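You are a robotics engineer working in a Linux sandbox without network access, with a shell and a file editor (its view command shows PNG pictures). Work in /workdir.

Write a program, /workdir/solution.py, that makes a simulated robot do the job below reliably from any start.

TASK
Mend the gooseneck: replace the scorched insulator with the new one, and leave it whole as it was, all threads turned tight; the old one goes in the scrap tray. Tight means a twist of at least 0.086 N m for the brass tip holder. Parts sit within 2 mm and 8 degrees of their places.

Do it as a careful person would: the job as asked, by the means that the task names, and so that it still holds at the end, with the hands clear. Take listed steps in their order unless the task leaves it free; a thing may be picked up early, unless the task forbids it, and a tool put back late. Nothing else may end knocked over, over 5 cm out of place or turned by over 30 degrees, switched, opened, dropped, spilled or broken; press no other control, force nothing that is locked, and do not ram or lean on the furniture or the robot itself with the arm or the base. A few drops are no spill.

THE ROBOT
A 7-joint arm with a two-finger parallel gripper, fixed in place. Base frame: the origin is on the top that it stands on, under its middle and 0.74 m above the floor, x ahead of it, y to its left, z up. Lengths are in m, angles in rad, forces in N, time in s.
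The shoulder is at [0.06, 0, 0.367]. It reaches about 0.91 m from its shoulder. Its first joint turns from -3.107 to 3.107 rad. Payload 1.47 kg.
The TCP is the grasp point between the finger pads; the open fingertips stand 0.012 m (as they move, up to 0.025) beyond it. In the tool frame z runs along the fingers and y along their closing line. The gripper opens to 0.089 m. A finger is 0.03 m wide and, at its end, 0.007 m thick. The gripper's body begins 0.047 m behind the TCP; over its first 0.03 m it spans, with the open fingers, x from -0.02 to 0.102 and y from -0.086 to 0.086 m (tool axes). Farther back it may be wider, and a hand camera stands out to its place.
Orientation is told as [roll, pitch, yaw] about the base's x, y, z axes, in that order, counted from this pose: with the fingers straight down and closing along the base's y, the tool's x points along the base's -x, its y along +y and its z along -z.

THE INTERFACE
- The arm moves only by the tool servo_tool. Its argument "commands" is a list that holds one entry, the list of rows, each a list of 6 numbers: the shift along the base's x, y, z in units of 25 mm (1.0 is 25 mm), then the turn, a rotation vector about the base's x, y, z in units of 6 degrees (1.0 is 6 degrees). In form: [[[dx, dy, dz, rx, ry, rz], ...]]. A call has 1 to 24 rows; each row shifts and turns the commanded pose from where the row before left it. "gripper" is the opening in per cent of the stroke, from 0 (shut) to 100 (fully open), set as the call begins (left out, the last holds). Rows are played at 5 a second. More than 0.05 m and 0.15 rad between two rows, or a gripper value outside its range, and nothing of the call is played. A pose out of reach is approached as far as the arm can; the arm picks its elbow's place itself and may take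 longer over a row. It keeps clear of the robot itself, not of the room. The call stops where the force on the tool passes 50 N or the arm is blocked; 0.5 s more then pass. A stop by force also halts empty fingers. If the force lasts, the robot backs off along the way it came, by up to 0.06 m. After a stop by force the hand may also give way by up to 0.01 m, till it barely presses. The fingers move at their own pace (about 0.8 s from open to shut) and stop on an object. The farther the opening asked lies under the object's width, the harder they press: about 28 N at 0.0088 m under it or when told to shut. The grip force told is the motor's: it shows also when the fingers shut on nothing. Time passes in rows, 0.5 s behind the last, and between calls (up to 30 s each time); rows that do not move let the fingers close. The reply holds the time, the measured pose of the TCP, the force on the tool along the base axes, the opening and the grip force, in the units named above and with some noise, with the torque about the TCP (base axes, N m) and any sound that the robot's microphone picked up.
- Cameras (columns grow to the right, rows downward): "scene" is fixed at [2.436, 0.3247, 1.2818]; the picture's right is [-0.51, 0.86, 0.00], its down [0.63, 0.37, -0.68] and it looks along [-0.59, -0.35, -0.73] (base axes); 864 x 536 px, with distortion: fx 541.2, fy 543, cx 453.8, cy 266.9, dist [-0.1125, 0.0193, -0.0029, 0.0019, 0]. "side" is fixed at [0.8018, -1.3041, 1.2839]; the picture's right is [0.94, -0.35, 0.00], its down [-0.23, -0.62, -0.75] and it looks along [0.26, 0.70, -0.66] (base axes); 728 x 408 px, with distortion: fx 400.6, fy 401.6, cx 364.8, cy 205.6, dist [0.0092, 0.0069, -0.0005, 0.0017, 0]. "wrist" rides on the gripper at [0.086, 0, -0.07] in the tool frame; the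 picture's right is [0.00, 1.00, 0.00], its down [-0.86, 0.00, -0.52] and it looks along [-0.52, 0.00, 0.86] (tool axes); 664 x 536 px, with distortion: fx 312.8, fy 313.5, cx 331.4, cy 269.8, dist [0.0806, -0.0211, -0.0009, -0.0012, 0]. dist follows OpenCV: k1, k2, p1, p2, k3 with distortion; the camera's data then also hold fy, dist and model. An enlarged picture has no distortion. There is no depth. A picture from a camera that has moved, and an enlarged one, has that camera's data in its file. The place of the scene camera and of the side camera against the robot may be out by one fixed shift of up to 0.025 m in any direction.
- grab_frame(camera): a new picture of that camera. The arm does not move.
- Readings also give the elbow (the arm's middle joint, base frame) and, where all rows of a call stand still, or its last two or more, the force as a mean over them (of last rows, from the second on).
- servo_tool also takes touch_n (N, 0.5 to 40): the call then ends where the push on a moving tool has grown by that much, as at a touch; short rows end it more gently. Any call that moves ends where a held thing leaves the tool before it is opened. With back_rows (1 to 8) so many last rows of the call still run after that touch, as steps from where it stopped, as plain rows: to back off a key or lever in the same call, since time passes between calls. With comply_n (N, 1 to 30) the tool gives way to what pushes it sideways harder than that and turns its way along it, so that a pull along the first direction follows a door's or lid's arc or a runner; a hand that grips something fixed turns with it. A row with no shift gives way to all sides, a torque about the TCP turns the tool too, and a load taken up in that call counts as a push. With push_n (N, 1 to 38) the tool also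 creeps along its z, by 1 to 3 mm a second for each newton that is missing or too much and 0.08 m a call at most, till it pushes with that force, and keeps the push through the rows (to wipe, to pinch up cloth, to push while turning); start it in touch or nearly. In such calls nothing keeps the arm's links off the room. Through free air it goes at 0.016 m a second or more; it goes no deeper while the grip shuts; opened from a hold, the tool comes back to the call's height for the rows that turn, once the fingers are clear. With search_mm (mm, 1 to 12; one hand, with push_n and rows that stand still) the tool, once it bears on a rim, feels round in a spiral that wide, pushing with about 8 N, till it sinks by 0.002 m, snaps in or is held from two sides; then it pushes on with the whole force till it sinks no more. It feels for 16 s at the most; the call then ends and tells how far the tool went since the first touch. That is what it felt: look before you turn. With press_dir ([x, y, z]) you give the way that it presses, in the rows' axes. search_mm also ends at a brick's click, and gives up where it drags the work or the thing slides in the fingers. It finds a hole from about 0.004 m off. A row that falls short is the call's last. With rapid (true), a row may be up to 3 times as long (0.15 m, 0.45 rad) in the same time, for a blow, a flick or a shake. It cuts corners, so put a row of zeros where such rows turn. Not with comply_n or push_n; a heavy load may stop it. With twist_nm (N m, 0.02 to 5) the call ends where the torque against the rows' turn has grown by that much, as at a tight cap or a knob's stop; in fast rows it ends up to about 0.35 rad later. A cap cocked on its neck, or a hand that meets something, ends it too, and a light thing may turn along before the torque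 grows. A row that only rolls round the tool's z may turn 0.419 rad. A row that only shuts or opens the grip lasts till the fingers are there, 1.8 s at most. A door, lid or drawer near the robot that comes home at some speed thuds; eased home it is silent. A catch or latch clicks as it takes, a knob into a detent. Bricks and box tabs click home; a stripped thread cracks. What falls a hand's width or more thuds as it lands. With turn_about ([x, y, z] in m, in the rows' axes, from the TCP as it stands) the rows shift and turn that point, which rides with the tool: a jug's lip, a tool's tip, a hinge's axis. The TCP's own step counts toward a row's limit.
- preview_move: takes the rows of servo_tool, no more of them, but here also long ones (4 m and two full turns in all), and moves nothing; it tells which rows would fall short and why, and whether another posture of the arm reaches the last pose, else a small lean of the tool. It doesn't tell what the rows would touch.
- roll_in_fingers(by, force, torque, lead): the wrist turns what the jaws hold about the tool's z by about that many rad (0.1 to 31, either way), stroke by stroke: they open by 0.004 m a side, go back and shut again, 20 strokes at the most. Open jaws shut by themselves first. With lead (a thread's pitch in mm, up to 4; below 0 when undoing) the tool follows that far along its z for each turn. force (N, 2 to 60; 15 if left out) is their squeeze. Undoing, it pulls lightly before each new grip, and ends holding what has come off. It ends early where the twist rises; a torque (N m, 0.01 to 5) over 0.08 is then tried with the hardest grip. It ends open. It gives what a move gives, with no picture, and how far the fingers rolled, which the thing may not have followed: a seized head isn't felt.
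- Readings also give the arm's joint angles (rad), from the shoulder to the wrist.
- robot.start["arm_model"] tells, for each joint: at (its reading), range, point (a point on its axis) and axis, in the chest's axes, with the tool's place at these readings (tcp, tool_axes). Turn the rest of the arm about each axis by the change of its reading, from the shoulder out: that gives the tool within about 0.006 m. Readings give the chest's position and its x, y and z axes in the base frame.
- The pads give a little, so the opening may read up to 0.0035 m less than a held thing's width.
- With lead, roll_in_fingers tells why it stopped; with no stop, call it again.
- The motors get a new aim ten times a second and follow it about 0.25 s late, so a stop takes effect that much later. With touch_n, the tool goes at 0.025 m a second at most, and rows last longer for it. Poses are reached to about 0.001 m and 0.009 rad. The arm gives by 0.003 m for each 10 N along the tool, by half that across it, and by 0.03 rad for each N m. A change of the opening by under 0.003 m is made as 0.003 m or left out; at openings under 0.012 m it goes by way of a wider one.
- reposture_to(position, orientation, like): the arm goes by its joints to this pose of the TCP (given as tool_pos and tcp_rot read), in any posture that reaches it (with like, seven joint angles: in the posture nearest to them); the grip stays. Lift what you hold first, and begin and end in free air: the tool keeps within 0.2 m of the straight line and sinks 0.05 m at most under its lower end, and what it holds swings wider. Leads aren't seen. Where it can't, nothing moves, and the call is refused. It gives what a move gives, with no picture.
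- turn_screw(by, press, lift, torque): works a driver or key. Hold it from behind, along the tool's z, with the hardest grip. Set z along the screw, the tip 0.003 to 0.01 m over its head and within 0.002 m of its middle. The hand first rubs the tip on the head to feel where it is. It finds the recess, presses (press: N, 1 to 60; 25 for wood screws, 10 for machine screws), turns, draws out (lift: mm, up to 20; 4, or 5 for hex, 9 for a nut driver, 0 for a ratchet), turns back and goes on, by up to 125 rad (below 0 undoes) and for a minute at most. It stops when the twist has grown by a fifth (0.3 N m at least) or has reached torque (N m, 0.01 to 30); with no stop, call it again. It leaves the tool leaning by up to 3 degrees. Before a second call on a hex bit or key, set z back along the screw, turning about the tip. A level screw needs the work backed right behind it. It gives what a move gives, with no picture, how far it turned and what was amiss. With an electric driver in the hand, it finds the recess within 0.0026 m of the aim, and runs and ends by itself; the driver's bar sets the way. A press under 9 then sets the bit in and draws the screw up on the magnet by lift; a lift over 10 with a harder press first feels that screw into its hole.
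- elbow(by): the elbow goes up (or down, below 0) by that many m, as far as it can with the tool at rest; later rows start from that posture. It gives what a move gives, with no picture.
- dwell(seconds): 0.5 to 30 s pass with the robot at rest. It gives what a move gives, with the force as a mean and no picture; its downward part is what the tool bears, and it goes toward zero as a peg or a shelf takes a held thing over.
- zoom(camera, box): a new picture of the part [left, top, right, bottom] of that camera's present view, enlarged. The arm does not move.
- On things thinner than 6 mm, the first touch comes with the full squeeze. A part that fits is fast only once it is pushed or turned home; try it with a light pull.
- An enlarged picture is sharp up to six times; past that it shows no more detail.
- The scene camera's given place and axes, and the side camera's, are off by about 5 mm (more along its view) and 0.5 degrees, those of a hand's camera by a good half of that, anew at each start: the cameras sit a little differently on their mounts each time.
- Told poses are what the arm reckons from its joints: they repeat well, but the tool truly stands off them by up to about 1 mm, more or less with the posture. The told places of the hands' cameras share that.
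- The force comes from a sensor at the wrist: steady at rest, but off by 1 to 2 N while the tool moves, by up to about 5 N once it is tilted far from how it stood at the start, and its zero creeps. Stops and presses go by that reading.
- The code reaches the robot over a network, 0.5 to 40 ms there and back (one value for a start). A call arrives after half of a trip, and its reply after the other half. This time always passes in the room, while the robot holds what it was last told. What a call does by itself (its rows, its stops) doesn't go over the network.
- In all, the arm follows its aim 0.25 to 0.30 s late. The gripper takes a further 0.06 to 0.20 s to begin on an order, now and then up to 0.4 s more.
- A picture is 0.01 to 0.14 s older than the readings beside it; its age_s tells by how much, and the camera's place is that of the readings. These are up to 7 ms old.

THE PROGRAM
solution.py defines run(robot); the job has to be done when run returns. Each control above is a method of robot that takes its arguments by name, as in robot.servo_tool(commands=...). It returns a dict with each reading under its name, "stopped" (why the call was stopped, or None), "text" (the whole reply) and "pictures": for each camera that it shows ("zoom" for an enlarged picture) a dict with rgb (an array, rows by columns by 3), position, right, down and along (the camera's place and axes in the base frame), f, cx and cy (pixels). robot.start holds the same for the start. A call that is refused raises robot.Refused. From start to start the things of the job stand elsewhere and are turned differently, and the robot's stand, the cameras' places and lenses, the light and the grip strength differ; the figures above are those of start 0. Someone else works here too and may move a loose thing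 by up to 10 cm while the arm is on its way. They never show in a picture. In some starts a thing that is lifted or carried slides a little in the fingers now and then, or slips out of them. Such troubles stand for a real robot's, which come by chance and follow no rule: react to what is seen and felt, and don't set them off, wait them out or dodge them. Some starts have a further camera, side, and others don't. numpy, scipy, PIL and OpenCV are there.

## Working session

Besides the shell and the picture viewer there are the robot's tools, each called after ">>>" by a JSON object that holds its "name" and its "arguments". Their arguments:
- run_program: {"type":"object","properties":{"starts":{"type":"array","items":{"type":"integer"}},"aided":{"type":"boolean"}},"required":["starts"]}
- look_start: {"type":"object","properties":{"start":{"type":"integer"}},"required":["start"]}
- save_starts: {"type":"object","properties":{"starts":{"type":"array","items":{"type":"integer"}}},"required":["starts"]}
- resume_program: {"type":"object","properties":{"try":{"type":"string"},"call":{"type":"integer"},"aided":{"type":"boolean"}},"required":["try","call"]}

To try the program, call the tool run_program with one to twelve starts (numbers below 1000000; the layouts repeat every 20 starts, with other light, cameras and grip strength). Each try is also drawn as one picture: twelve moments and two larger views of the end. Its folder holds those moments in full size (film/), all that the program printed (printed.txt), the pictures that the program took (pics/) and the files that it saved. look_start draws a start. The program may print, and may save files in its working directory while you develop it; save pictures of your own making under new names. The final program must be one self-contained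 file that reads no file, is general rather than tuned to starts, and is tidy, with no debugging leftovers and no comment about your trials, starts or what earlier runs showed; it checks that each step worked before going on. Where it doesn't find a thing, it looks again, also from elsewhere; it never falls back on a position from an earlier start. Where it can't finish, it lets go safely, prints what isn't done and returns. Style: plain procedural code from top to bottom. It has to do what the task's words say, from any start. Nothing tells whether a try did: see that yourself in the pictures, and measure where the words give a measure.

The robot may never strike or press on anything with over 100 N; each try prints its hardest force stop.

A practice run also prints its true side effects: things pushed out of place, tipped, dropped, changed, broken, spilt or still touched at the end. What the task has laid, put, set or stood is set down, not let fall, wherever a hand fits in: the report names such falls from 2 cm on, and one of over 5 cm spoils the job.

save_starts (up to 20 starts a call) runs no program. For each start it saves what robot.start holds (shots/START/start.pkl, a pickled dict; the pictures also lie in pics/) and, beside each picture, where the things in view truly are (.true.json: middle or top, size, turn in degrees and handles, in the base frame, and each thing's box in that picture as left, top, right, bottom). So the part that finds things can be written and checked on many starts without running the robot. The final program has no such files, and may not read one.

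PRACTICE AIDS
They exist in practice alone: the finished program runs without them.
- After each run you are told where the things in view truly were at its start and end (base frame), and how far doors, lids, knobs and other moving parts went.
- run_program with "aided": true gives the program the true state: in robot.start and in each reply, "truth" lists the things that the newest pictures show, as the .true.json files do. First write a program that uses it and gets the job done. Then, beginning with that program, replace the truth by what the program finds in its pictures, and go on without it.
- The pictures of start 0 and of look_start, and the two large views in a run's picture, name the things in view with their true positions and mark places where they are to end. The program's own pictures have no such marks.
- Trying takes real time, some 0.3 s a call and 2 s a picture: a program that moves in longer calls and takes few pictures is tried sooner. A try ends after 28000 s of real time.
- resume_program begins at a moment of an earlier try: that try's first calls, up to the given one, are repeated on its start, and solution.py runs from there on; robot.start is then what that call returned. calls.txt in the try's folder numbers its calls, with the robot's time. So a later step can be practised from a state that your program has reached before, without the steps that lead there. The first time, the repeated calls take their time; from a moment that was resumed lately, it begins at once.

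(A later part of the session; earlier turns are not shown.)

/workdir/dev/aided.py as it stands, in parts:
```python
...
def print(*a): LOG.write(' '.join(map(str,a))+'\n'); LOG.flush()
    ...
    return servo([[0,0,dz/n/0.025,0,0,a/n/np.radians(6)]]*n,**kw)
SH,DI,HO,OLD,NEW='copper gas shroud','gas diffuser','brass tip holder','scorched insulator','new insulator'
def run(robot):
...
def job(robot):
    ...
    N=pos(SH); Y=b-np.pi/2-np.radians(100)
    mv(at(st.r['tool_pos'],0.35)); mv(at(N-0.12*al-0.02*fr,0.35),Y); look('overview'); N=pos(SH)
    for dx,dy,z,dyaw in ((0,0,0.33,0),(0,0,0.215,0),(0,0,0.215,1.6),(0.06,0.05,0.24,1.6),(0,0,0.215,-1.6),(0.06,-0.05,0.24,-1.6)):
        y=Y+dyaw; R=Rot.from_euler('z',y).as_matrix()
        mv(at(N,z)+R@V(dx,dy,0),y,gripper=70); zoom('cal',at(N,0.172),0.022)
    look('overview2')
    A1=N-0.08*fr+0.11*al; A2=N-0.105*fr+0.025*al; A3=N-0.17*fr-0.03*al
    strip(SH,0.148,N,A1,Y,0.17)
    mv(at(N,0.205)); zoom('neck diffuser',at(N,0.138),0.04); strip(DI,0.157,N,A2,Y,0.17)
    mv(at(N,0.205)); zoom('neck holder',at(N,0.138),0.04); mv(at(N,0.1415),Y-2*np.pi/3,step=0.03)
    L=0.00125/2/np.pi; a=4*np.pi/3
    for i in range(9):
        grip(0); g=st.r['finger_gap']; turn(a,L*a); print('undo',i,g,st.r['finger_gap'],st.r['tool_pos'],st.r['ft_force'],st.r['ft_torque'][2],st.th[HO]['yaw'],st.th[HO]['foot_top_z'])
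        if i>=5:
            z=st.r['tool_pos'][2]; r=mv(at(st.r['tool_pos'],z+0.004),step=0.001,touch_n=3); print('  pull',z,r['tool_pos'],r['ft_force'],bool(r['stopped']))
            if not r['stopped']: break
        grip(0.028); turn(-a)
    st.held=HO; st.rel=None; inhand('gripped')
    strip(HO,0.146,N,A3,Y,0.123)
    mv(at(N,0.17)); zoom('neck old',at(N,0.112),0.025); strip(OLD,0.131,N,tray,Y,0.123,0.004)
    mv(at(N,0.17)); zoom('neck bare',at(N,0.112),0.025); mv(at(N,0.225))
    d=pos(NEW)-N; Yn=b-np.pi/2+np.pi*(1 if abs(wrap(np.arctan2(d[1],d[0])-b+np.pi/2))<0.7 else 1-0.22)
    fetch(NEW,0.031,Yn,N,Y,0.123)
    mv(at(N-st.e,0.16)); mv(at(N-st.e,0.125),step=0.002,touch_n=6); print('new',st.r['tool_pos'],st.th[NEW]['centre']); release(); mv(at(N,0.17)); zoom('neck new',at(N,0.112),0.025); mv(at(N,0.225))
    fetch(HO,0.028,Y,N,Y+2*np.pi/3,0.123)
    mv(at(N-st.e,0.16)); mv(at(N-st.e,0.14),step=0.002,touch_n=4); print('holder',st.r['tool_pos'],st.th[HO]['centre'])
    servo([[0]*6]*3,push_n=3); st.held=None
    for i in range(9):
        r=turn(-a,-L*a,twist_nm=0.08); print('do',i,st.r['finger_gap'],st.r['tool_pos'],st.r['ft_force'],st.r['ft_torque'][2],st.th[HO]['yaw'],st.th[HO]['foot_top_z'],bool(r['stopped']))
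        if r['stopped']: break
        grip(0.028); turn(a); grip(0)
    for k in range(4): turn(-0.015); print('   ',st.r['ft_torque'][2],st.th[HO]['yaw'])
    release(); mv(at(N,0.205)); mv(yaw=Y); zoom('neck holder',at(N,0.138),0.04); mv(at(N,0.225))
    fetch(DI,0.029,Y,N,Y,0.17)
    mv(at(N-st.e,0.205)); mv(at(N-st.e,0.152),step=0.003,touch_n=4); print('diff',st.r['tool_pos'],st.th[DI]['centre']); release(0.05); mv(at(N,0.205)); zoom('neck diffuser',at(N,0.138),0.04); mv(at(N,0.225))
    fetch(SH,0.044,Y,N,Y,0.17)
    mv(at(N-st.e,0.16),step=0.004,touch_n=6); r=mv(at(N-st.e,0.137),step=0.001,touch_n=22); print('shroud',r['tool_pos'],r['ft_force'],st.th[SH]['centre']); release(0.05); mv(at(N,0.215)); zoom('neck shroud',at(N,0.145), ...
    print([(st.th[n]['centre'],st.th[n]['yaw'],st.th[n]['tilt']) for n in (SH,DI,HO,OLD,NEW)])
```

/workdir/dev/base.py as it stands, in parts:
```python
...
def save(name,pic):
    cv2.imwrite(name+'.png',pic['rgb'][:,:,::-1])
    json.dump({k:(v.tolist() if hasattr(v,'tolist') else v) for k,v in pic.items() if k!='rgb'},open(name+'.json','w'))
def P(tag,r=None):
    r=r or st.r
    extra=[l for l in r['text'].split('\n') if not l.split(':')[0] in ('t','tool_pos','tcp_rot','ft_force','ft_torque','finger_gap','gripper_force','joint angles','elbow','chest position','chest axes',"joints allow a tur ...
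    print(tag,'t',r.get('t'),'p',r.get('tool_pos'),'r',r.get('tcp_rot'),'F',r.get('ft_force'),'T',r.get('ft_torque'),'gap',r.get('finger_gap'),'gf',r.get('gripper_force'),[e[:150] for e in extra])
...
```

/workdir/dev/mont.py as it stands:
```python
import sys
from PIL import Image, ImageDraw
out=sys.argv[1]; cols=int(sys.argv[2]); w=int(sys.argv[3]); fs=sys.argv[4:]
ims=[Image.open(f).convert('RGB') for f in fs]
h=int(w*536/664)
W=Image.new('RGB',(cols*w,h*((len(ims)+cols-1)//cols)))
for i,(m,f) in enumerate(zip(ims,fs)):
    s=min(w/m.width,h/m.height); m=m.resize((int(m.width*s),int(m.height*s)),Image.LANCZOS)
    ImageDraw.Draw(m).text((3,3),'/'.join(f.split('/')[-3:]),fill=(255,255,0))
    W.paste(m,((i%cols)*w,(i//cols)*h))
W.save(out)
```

View /workdir/pics/m.png

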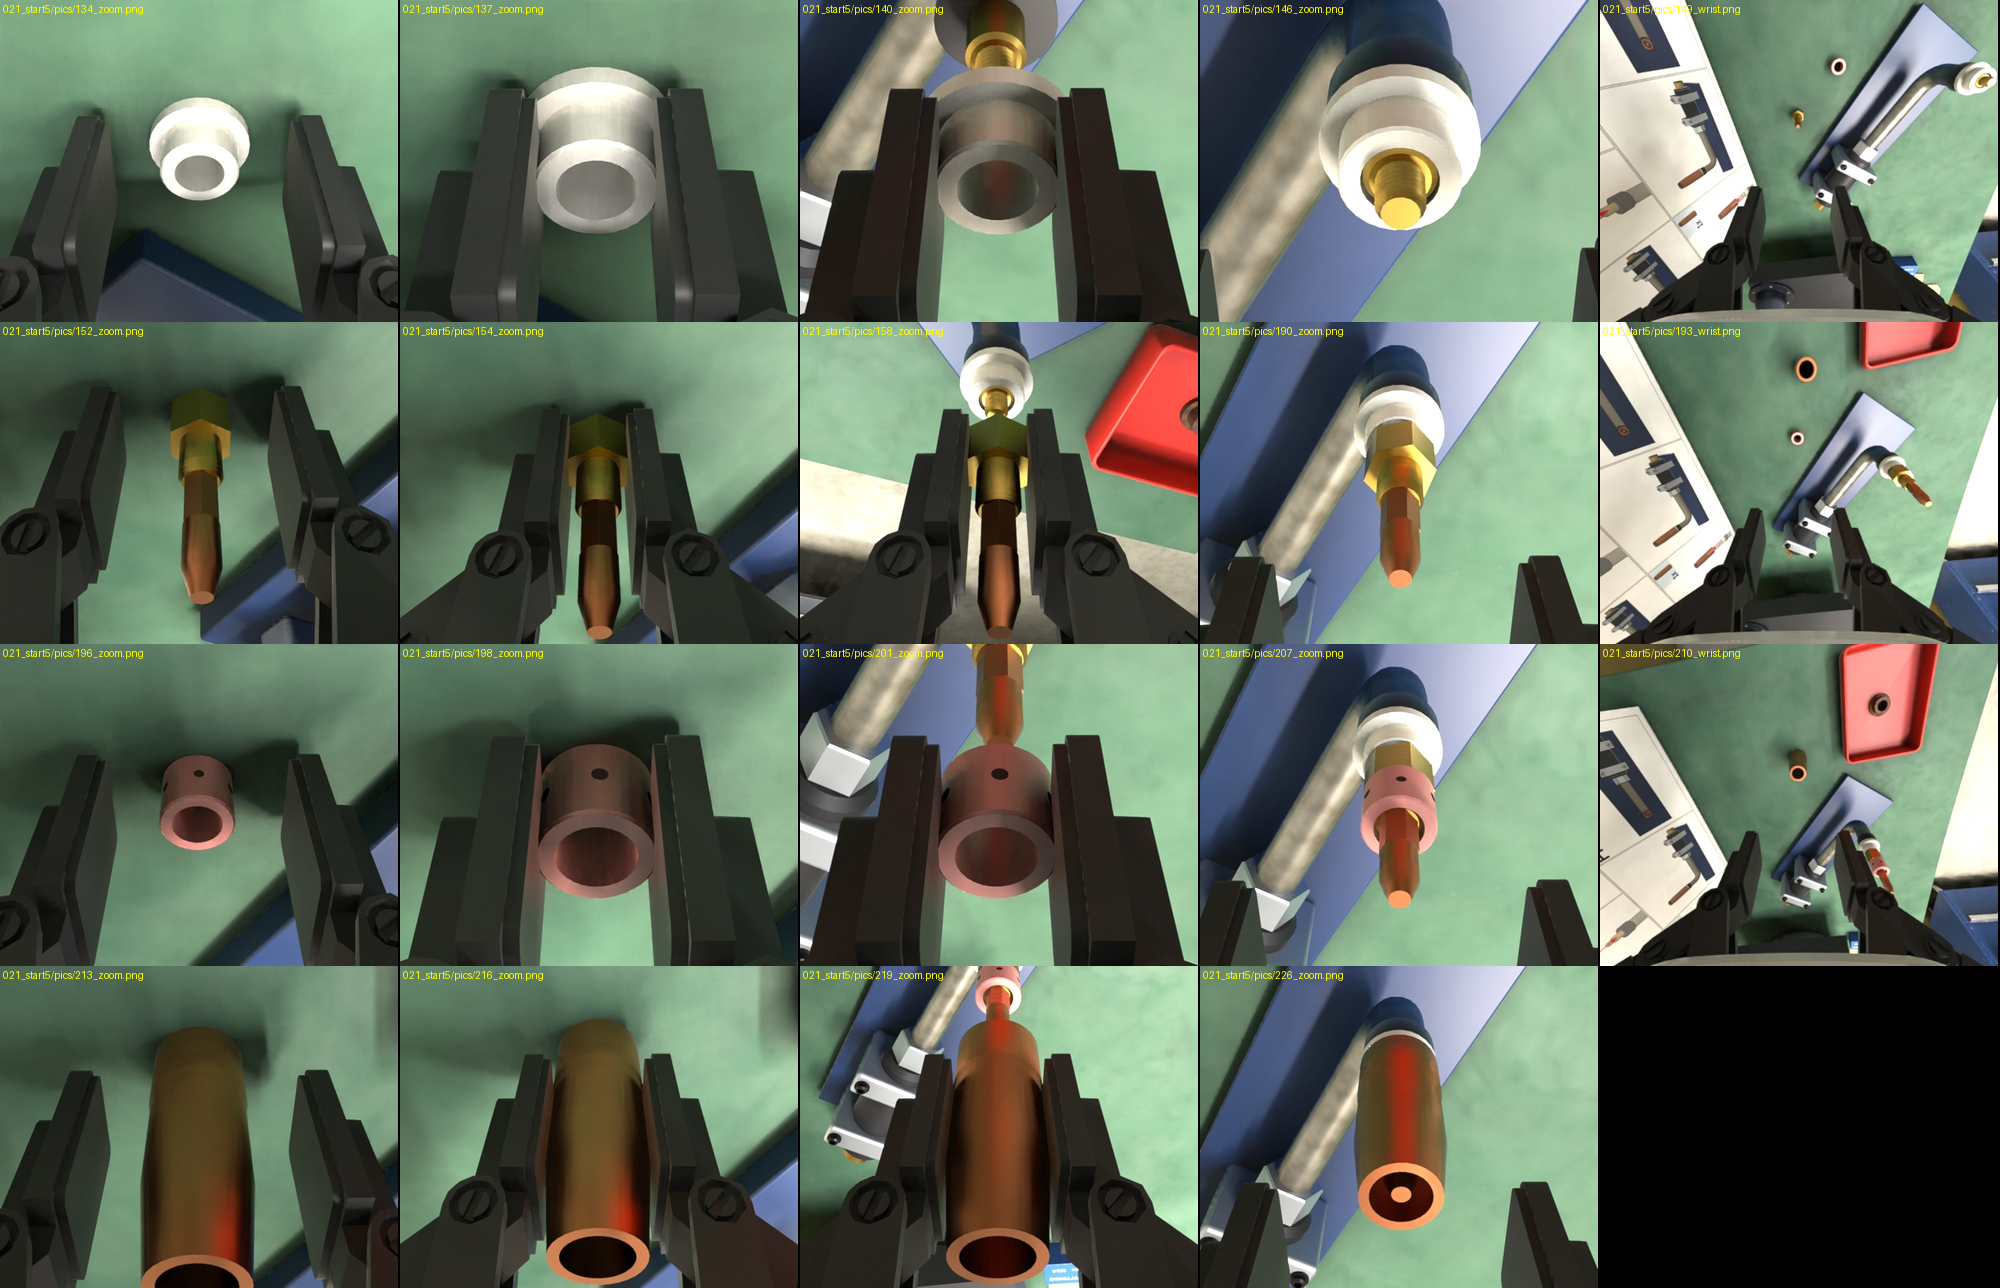

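View /workdir/pics/m2.png

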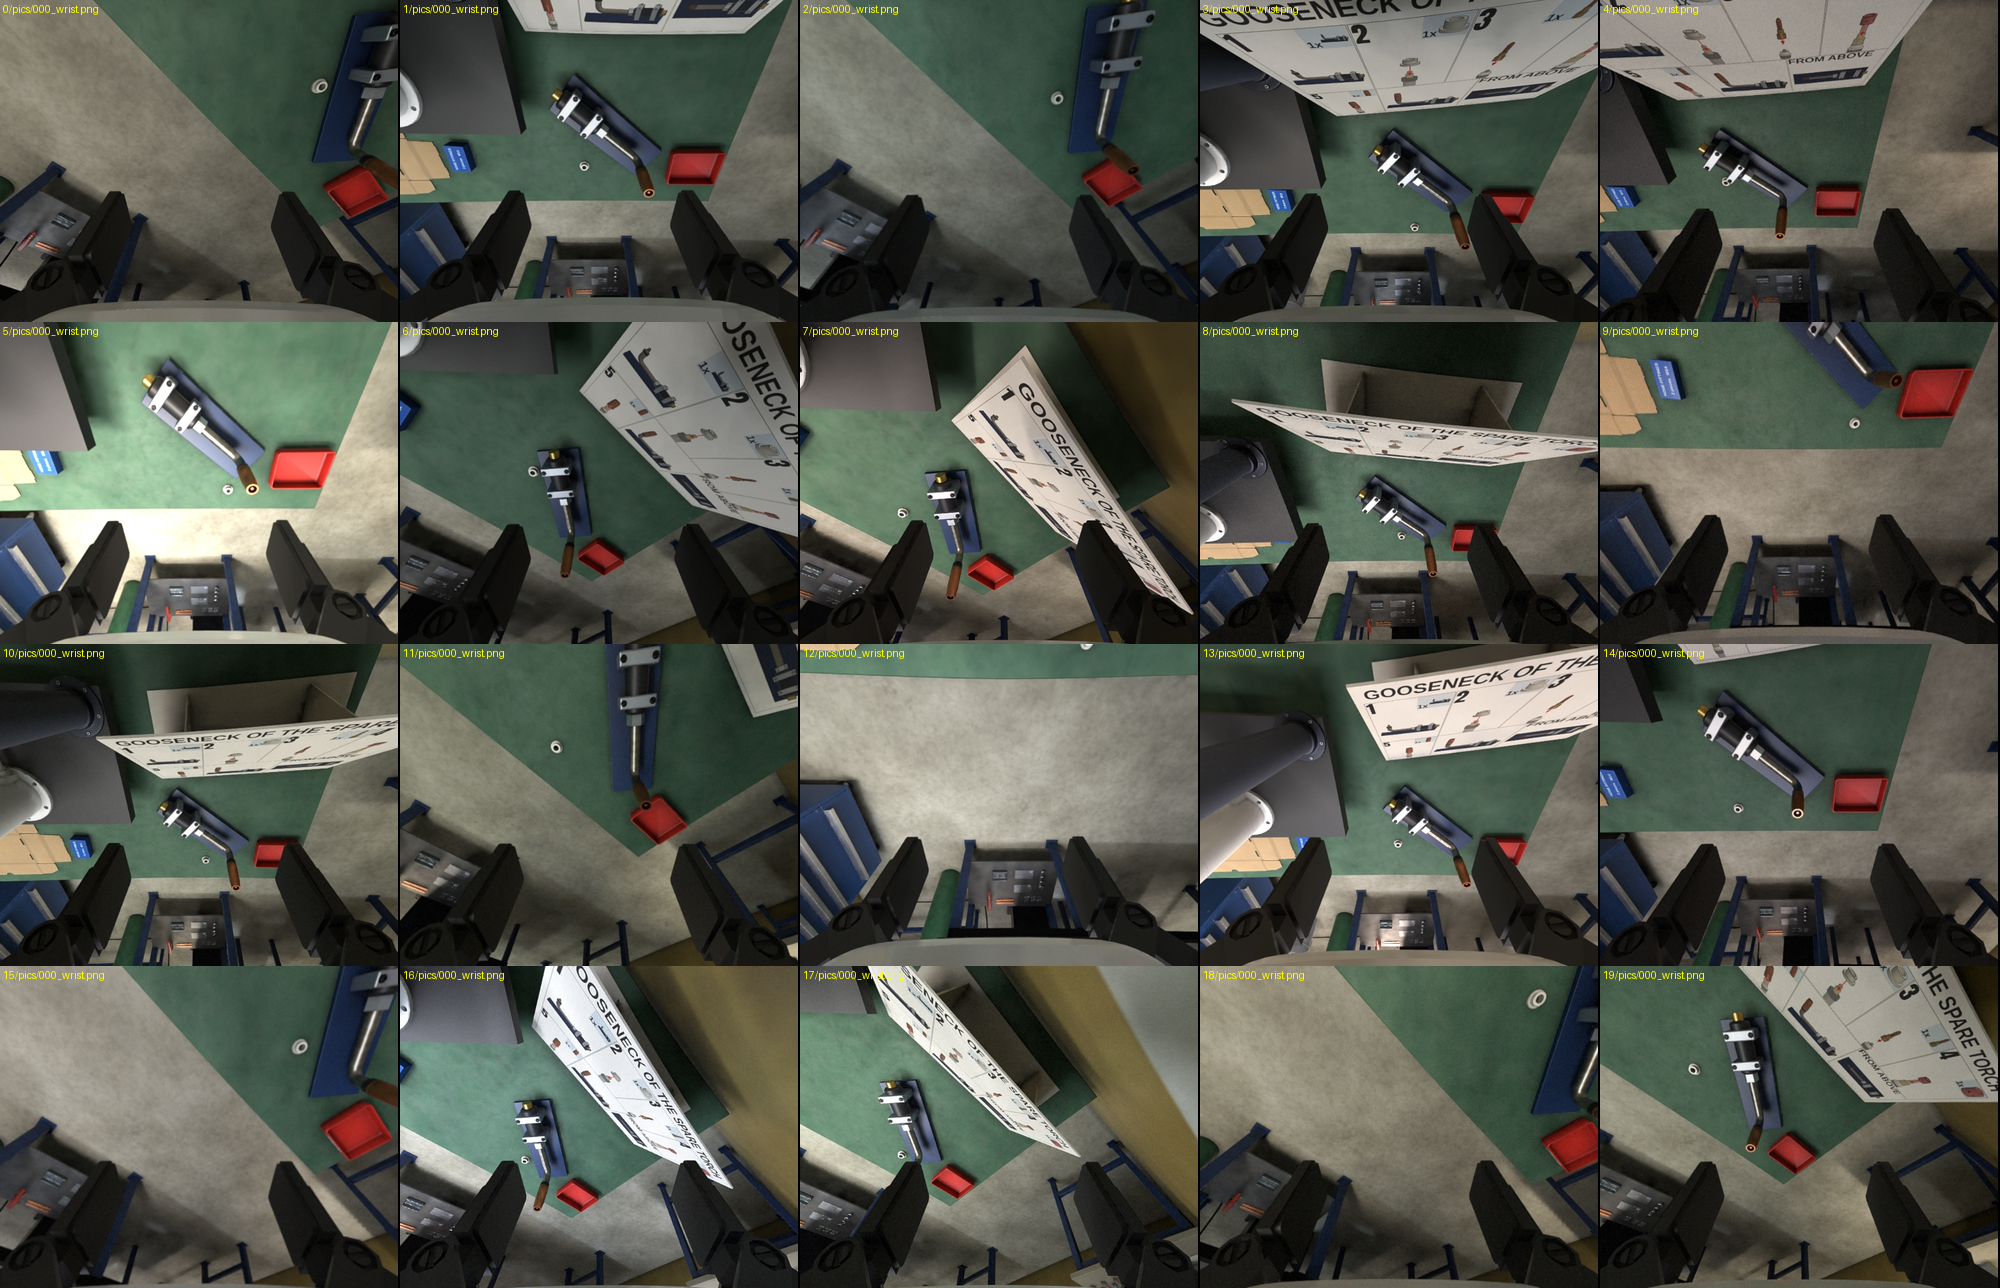

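```bash
cd /workdir && python3 dev/mont.py pics/m.png 6 330 $(ls runs/021_start6/pics/*.png | sed -n '4,45p'); python3 dev/mont.py pics/m2.png 4 500 $(for s in 0 1 2 4 5 6 8 9 12 16 17 18; do ls shots/$s/pics/*scene.png; done)
```

```text
(no output)
```

View /workdir/pics/m.png

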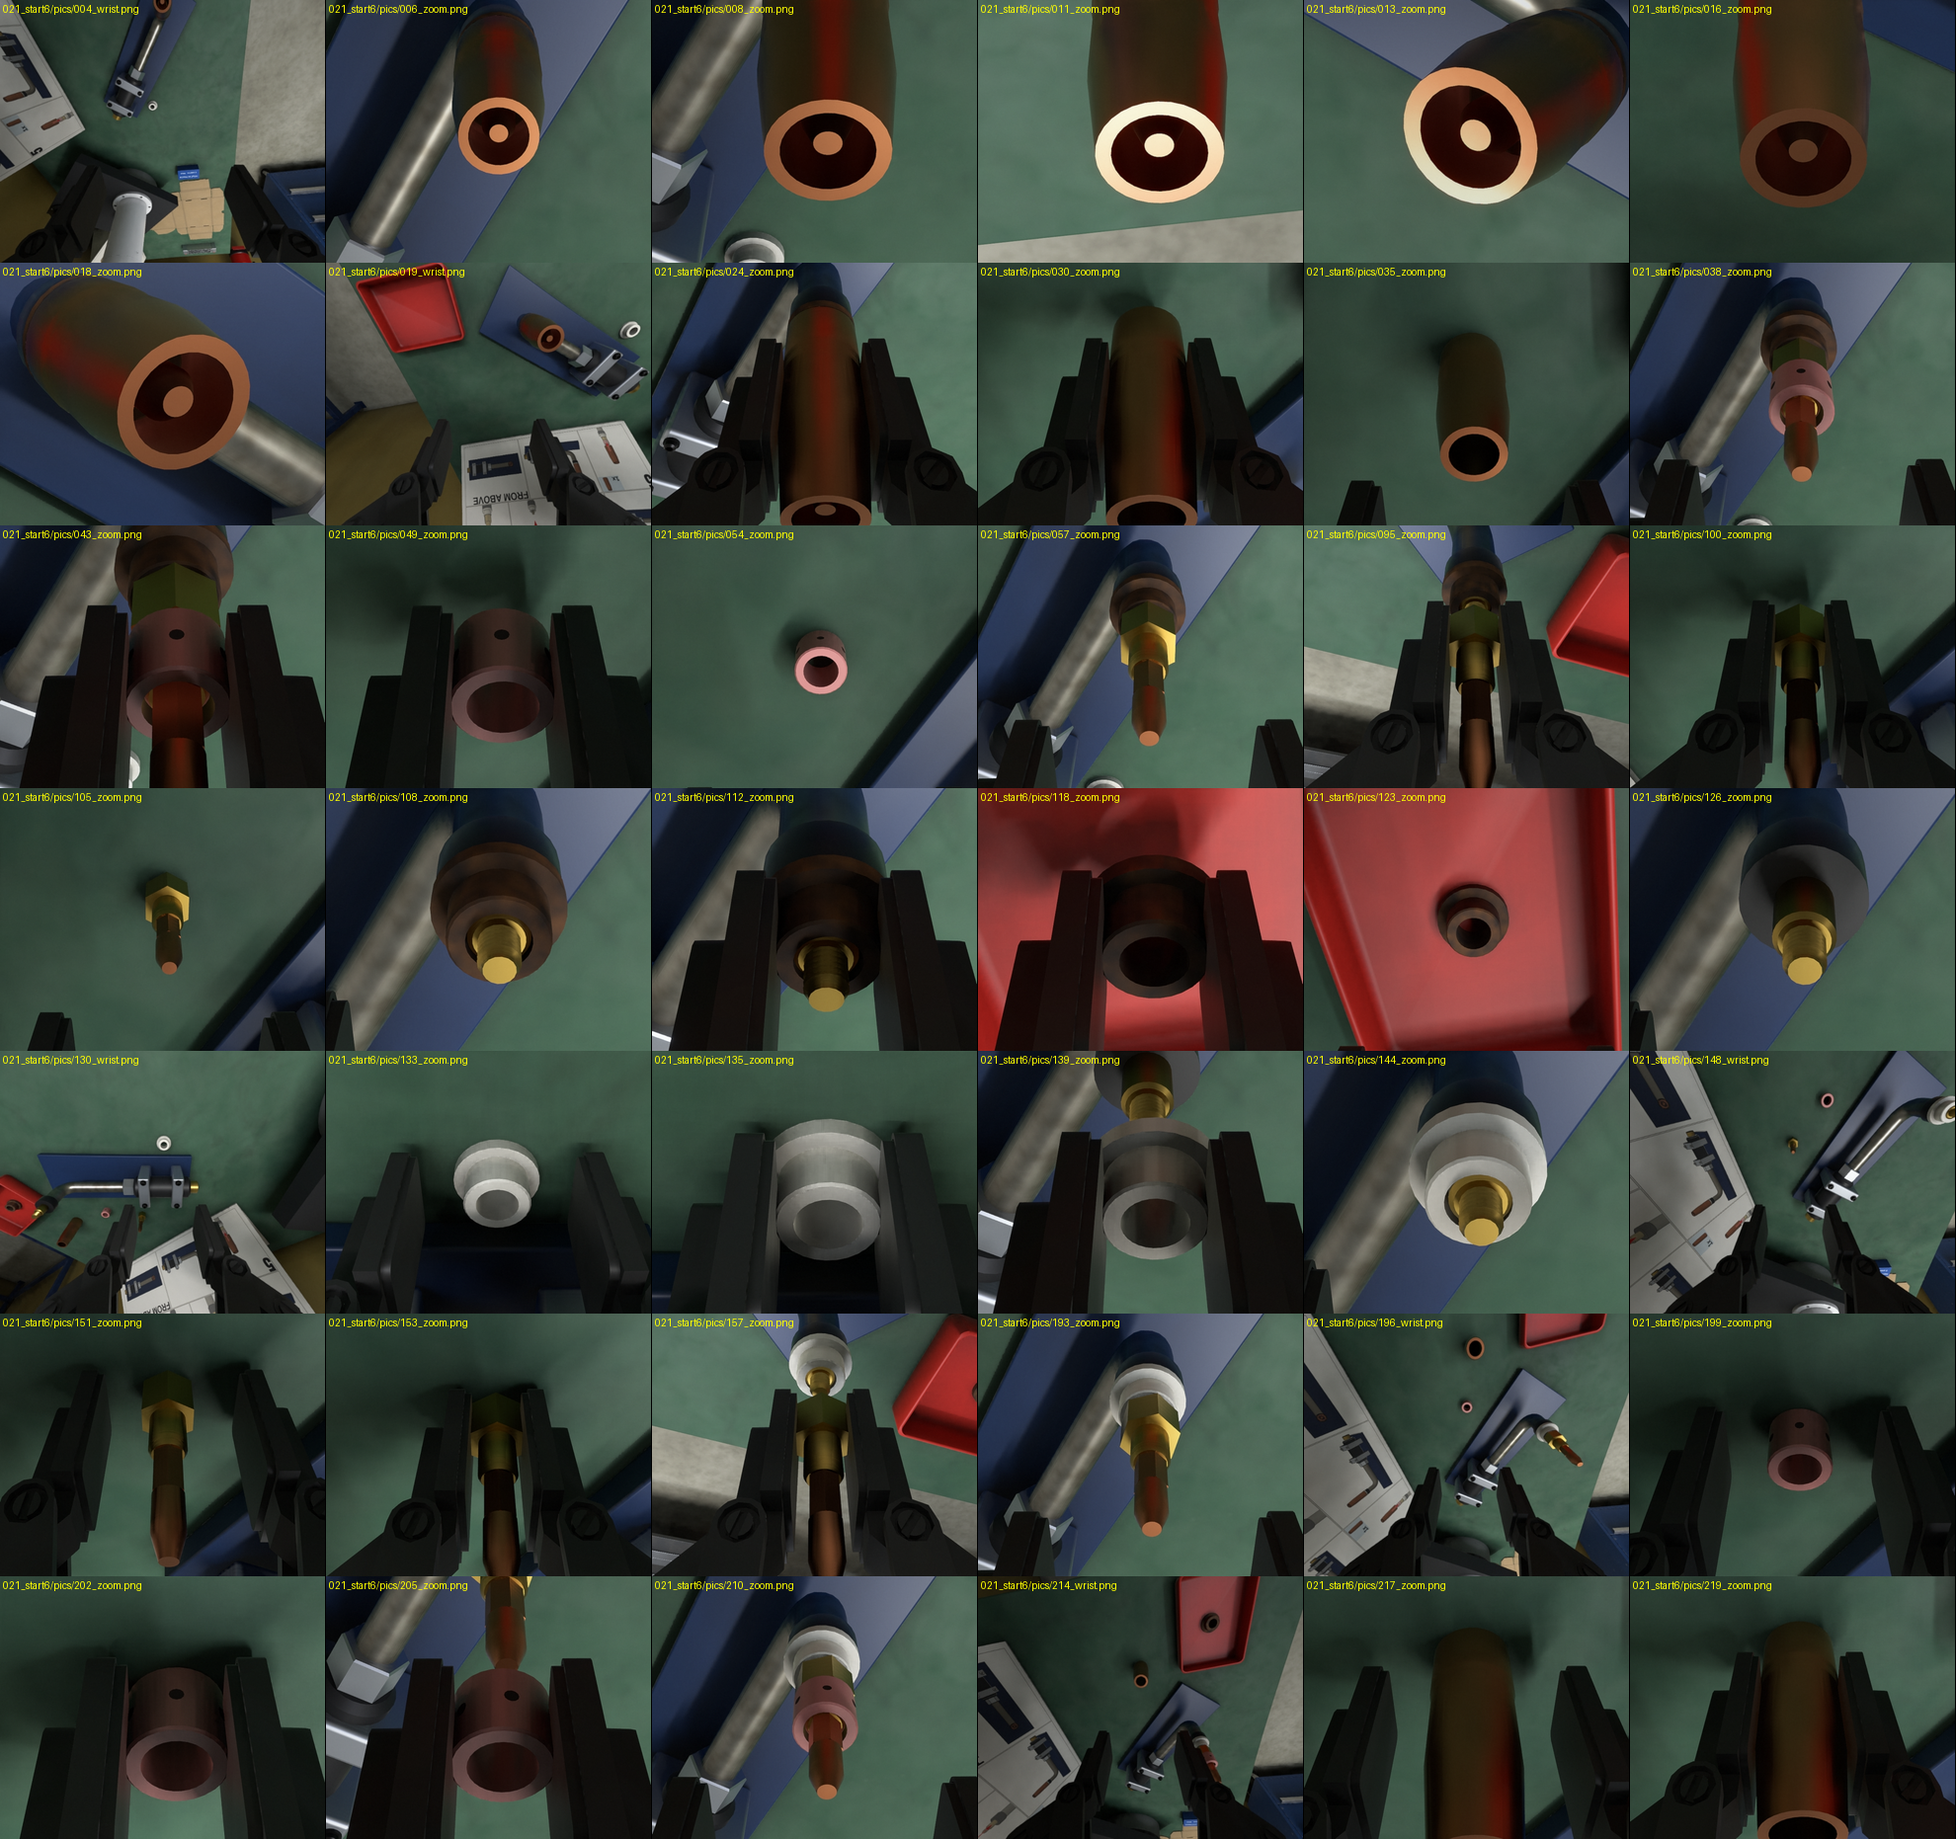

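View /workdir/pics/m2.png

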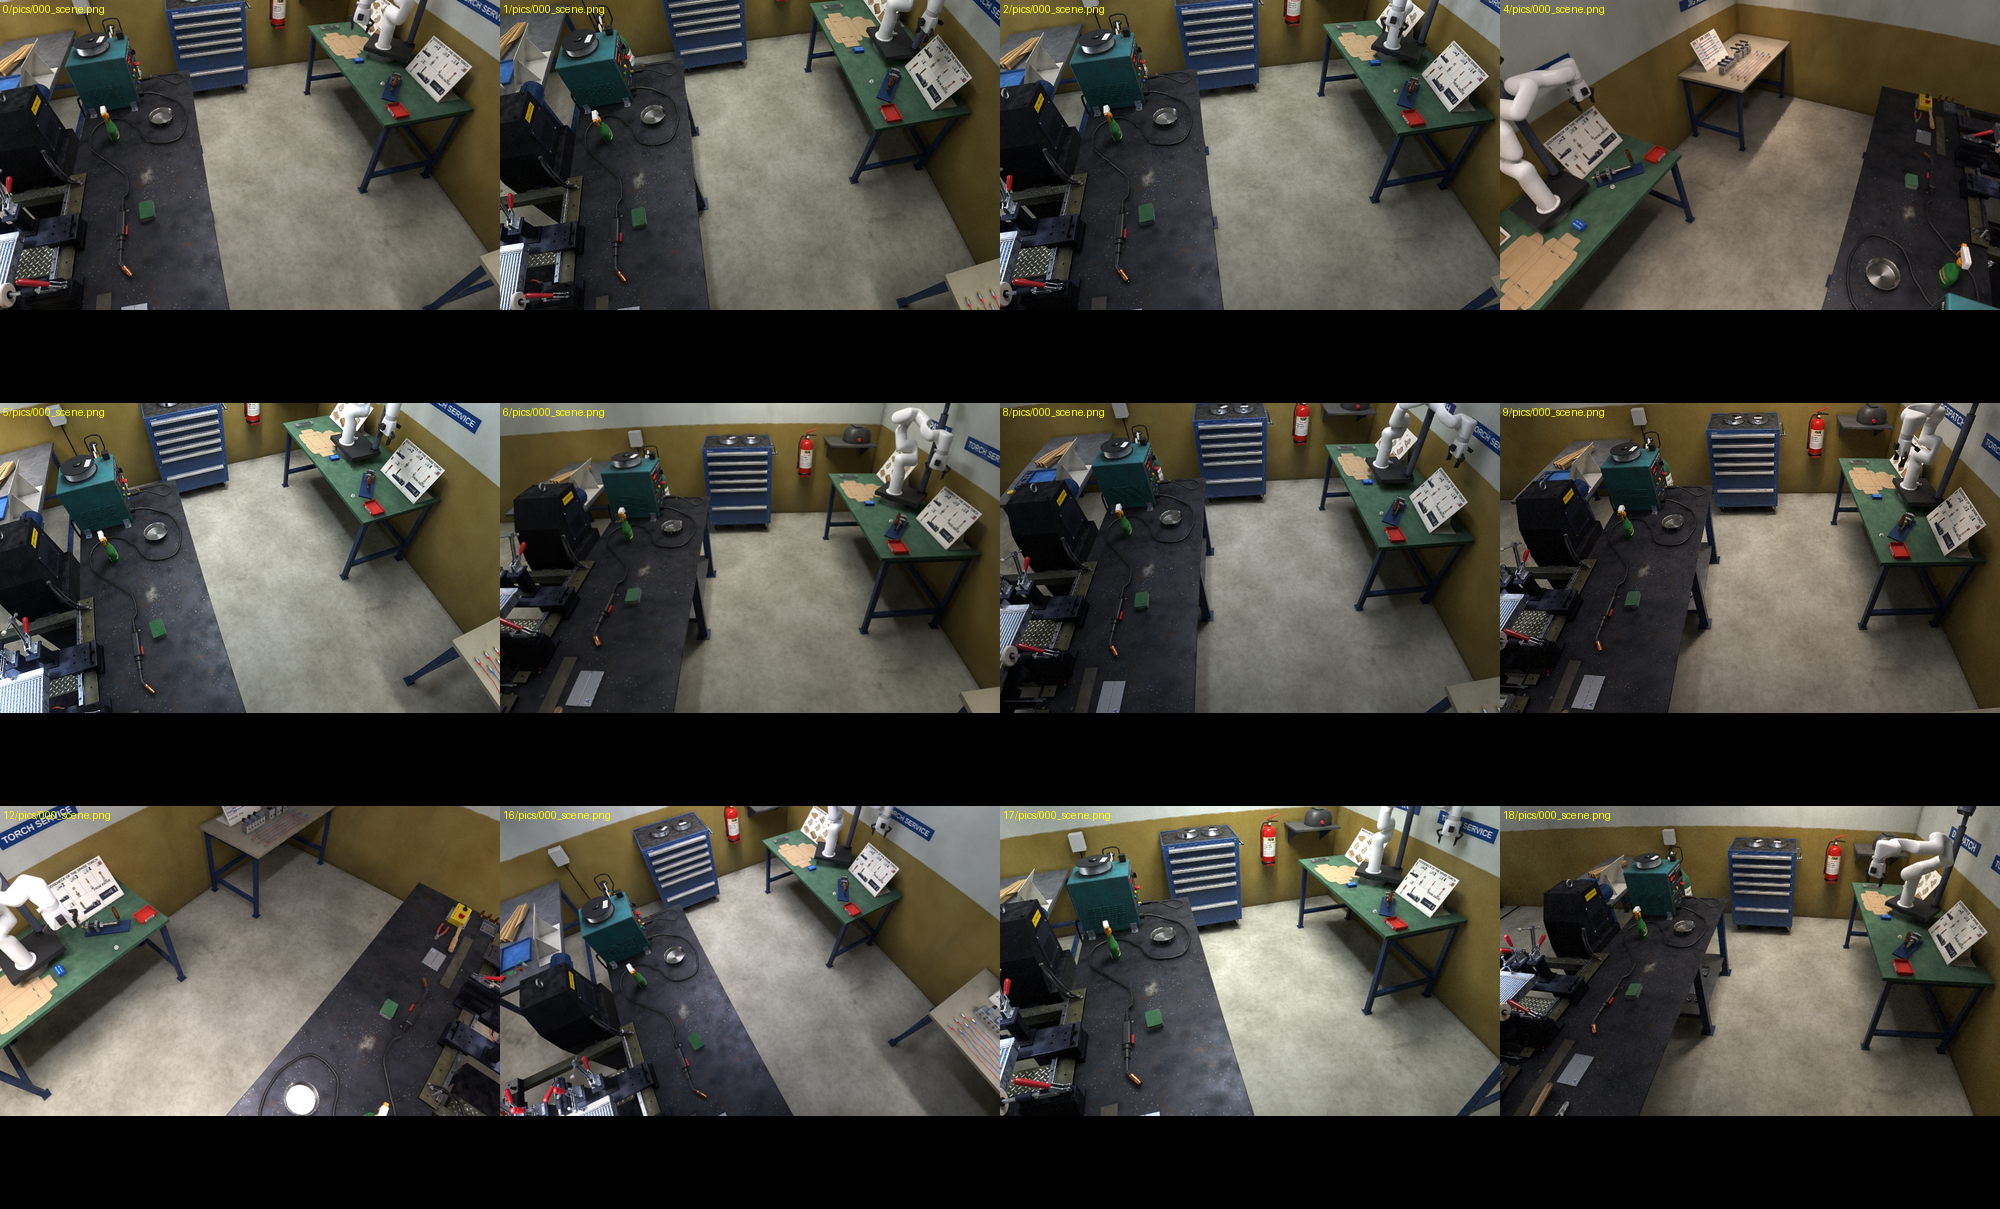

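```bash
mkdir -p /workdir/dev && cd /workdir && cat > dev/data.py <<'E'
import json, glob, os, numpy as np, cv2
def load_pic(png):
    d=json.load(open(png[:-4]+'.json')); d['rgb']=cv2.imread(png)[:,:,::-1].copy(); return d
def load_run(run):
    fs=sorted(f for f in glob.glob(run+'/pics/*.png') if not os.path.basename(f).startswith('000_'))
    tags=[json.loads(l) for l in open(run+'/tags.jsonl')]
    for t,f in zip(tags,fs):
        t['file']=f; t['th']={x['name']:x for x in t['truth']}
    return tags[:len(fs)]
E
cat > dev/ring0.py <<'E'
import sys; sys.path.insert(0,'dev')
from data import *
from scipy.spatial.transform import Rotation as Rot
from scipy.optimize import least_squares
from scipy.ndimage import map_coordinates, gaussian_filter
R0=np.diag([-1.,1,-1])
def cam(p,x,Rt=None):
    A=np.array([p['right'],p['down'],p['along']]).T
    A=Rot.from_matrix(A).as_matrix()
    return np.array(p['position'])+A@x[:3], A@Rot.from_rotvec(x[3:6]).as_matrix()
def proj(p,x,P):
    c,A=cam(p,x); d=(P-c)@A
    return np.stack([p['cx']+p['f']*d[...,0]/d[...,2],p['cy']+p['f']*d[...,1]/d[...,2]],-1)
def ellipses(p):
    g=p['rgb'][:,:,0].astype(np.float32); g=cv2.GaussianBlur(g,(0,0),1.5)
    best=None
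    for t in np.linspace(30,240,22):
        cs,h=cv2.findContours((g>t).astype(np.uint8),cv2.RETR_CCOMP,cv2.CHAIN_APPROX_NONE)
        for c,hh in zip(cs,h[0]):
            if hh[3]>=0 and len(c)>200:
                e=cv2.fitEllipse(c); a=np.pi*e[1][0]*e[1][1]/4; q=abs(cv2.contourArea(c)/a-1)+abs(cv2.arcLength(cv2.approxPolyDP(c,1,True),True)/(np.pi*(e[1][0]+e[1][1])/2)-1)
                if best is None or q<best[0]: best=(q,e)
    return best[1]
def edgepts(p,e,s,w=7):
    t=np.linspace(0,2*np.pi,90,endpoint=False); a=np.radians(e[2]); R=np.array([[np.cos(a),-np.sin(a)],[np.sin(a),np.cos(a)]])
    P=np.c_[np.cos(t)*e[1][0]/2*s,np.sin(t)*e[1][1]/2*s]@R.T; n=P/np.linalg.norm(P,axis=1)[:,None]; P=P+e[0]
    k=np.arange(-w,w+.01,0.1); Q=P[:,None]+k[None,:,None]*n[:,None]
    g=gaussian_filter(p['rgb'][:,:,0].astype(float),1.0); v=map_coordinates(g,[Q[...,1],Q[...,0]],order=3)
    i=np.abs(np.gradient(v,axis=1)).argmax(1); return Q[np.arange(len(Q)),i]
for s in (3,4,5,6,7,8):
    T=[t for t in load_run(f'runs/021_start{s}') if t['tag']=='cal']
    N=np.array(T[0]['th']['copper gas shroud']['centre']); obs=[]
    for t in T:
        p=load_pic(t['file']); e=ellipses(p); obs.append((p,edgepts(p,e,1),edgepts(p,e,1.345,10)))
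    def res(v):
        out=[]
        for p,a,b in obs:
            c,A=cam(p,v[:6])
            for q,r in ((a,v[8]),(b,v[9])):
                d=np.c_[(q[:,0]-p['cx'])/p['f'],(q[:,1]-p['cy'])/p['f'],np.ones(len(q))]@A.T
                X=c+d*((0.172-c[2])/d[:,2])[:,None]
                out.append((np.linalg.norm(X[:,:2]-v[6:8],axis=1)-r)*1000)
        return np.concatenate(out)
    r=least_squares(res,np.r_[np.zeros(6),N[:2],0.008,0.011],loss='soft_l1',f_scale=0.1,x_scale=1e-3); v=r.x
    print(s,'cam mm',np.round(v[:3]*1e3,2),'deg',np.round(np.degrees(v[3:6]),2),'N',np.round(v[6:8]*1e3,2),N,'r',np.round(v[8:]*1e3,2),'rms per view',np.round(np.sqrt(np.median(r.fun.reshape(len(obs),-1)**2,1)),3))
    np.save(f'dev/cal{s}.npy',v)
E
python3 dev/ring0.py
```

```text
Traceback (most recent call last):
  File "/workdir/dev/ring0.py", line 34, in <module>
    p=load_pic(t['file']); e=ellipses(p); obs.append((p,edgepts(p,e,1),edgepts(p,e,1.345,10)))
                             ~~~~~~~~^^^
  File "/workdir/dev/ring0.py", line 19, in ellipses
    for c,hh in zip(cs,h[0]):
                       ~^^^
TypeError: 'NoneType' object is not subscriptable
```

```bash
cd /workdir && sed -i 's/for c,hh in zip(cs,h\[0\]):/for c,hh in zip(cs,h[0] if h is not None else []):/' dev/ring0.py && python3 dev/ring0.py
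```

```text
3 cam mm [ 1.01  1.65 -2.79] deg [-0.02 -0.26 -0.04] N [231.05 519.2 ] [0.23  0.52  0.138] r [ 7.93 10.52] rms per view [0.021 0.029 0.067 0.088 0.051 0.076]
4 cam mm [ 0.47 -4.92  6.98] deg [-0.08  0.08 -0.07] N [229.92 469.94] [0.23  0.47  0.138] r [ 7.92 10.52] rms per view [0.02  0.042 0.108 0.096 0.137 0.059]
5 cam mm [ 0.53 -1.6  -4.81] deg [0.06 0.03 0.29] N [180.74 520.06] [0.18  0.52  0.138] r [ 7.87 10.55] rms per view [0.032 0.048 0.103 0.026 0.08  0.032]
6 cam mm [-1.66 -3.44  1.75] deg [-0.23 -0.25  0.16] N [530.58 205.62] [0.53  0.205 0.138] r [ 7.94 10.54] rms per view [0.022 0.12  0.024 0.051 0.018 0.044]
7 cam mm [-3.8  -0.97 -0.66] deg [-0.01  0.17 -0.28] N [530.46 205.08] [0.53  0.205 0.138] r [ 7.92 10.51] rms per view [0.029 0.013 0.063 0.149 0.102 0.558]
8 cam mm [-0.55 -3.18 -4.31] deg [-0.04  0.29  0.01] N [179.82 570.27] [0.18  0.57  0.138] r [ 7.97 10.58] rms per view [0.027 0.105 0.128 0.081 0.101 0.084]
```

```bash
cd /workdir && cat > dev/vis0.py <<'E'
import sys; sys.path.insert(0,'dev')
from data import *
from types import SimpleNamespace as NS
from scipy.spatial.transform import Rotation as Rot
R0=np.diag([-1.,1,-1])
def camera(p,x):
    A=Rot.from_matrix(np.array([p['right'],p['down'],p['along']]).T).as_matrix()
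    return NS(pos=np.array(p['position'])+A@x[:3],axes=A@Rot.from_rotvec(x[3:6]).as_matrix(),f=np.array([p['f'],p.get('fy',p['f'])]),c=np.array([p['cx'],p['cy']]),dist=p.get('dist'),rgb=p['rgb'])
def project(v,P):
    d=(P-v.pos)@v.axes
    return d[...,:2]/d[...,2:]*v.f+v.c
def side(v,N,z0,z1,w=18,s=12):
    """front meridian and silhouette plane of an upright part"""
    u=(v.pos-N)*[1,1,0]; u/=np.linalg.norm(u); t=np.cross([0,0,1],u)
    Z,X=np.mgrid[z1:z0:-1/s,-w:w:1/s]
    P=N*[1,1,0]+X[...,None]*t*1e-3+Z[...,None]*np.array([0,0,1e-3])
    q=project(v,P).astype(np.float32); im=cv2.remap(v.rgb,q[...,0],q[...,1],cv2.INTER_CUBIC)
    im=(255*(im/255.)**0.6).astype(np.uint8)
    for z in range(int(z0),int(z1)+1):
        y=int(round((z1-z)*s)); cv2.line(im,(0,y),(8 if z%5 else 18,y),(255,255,0),1)
        if z%5==0: cv2.putText(im,str(z),(20,y+4),0,0.4,(255,255,0))
    for x in range(-w,w+1):
        X=int(round((x+w)*s)); cv2.line(im,(X,0),(X,8 if x%5 else 18),(255,255,0),1)
    return im
if __name__=='__main__':
    s=5; x=np.load(f'dev/cal{s}.npy'); T=load_run(f'runs/021_start{s}'); N=np.r_[x[6:8],0]
    ims=[]
    for tag in ('neck shroud','neck diffuser','neck holder','neck new','neck bare'):
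        t=[t for t in T if t['tag']==tag][0]; v=camera(load_pic(t['file']),x); ims.append(side(v,N,75,190,w=16,s=12))
    cv2.imwrite('pics/m.png',np.hstack(ims)[:,:,::-1])
E
python3 dev/vis0.py
```

```text
(no output)
```

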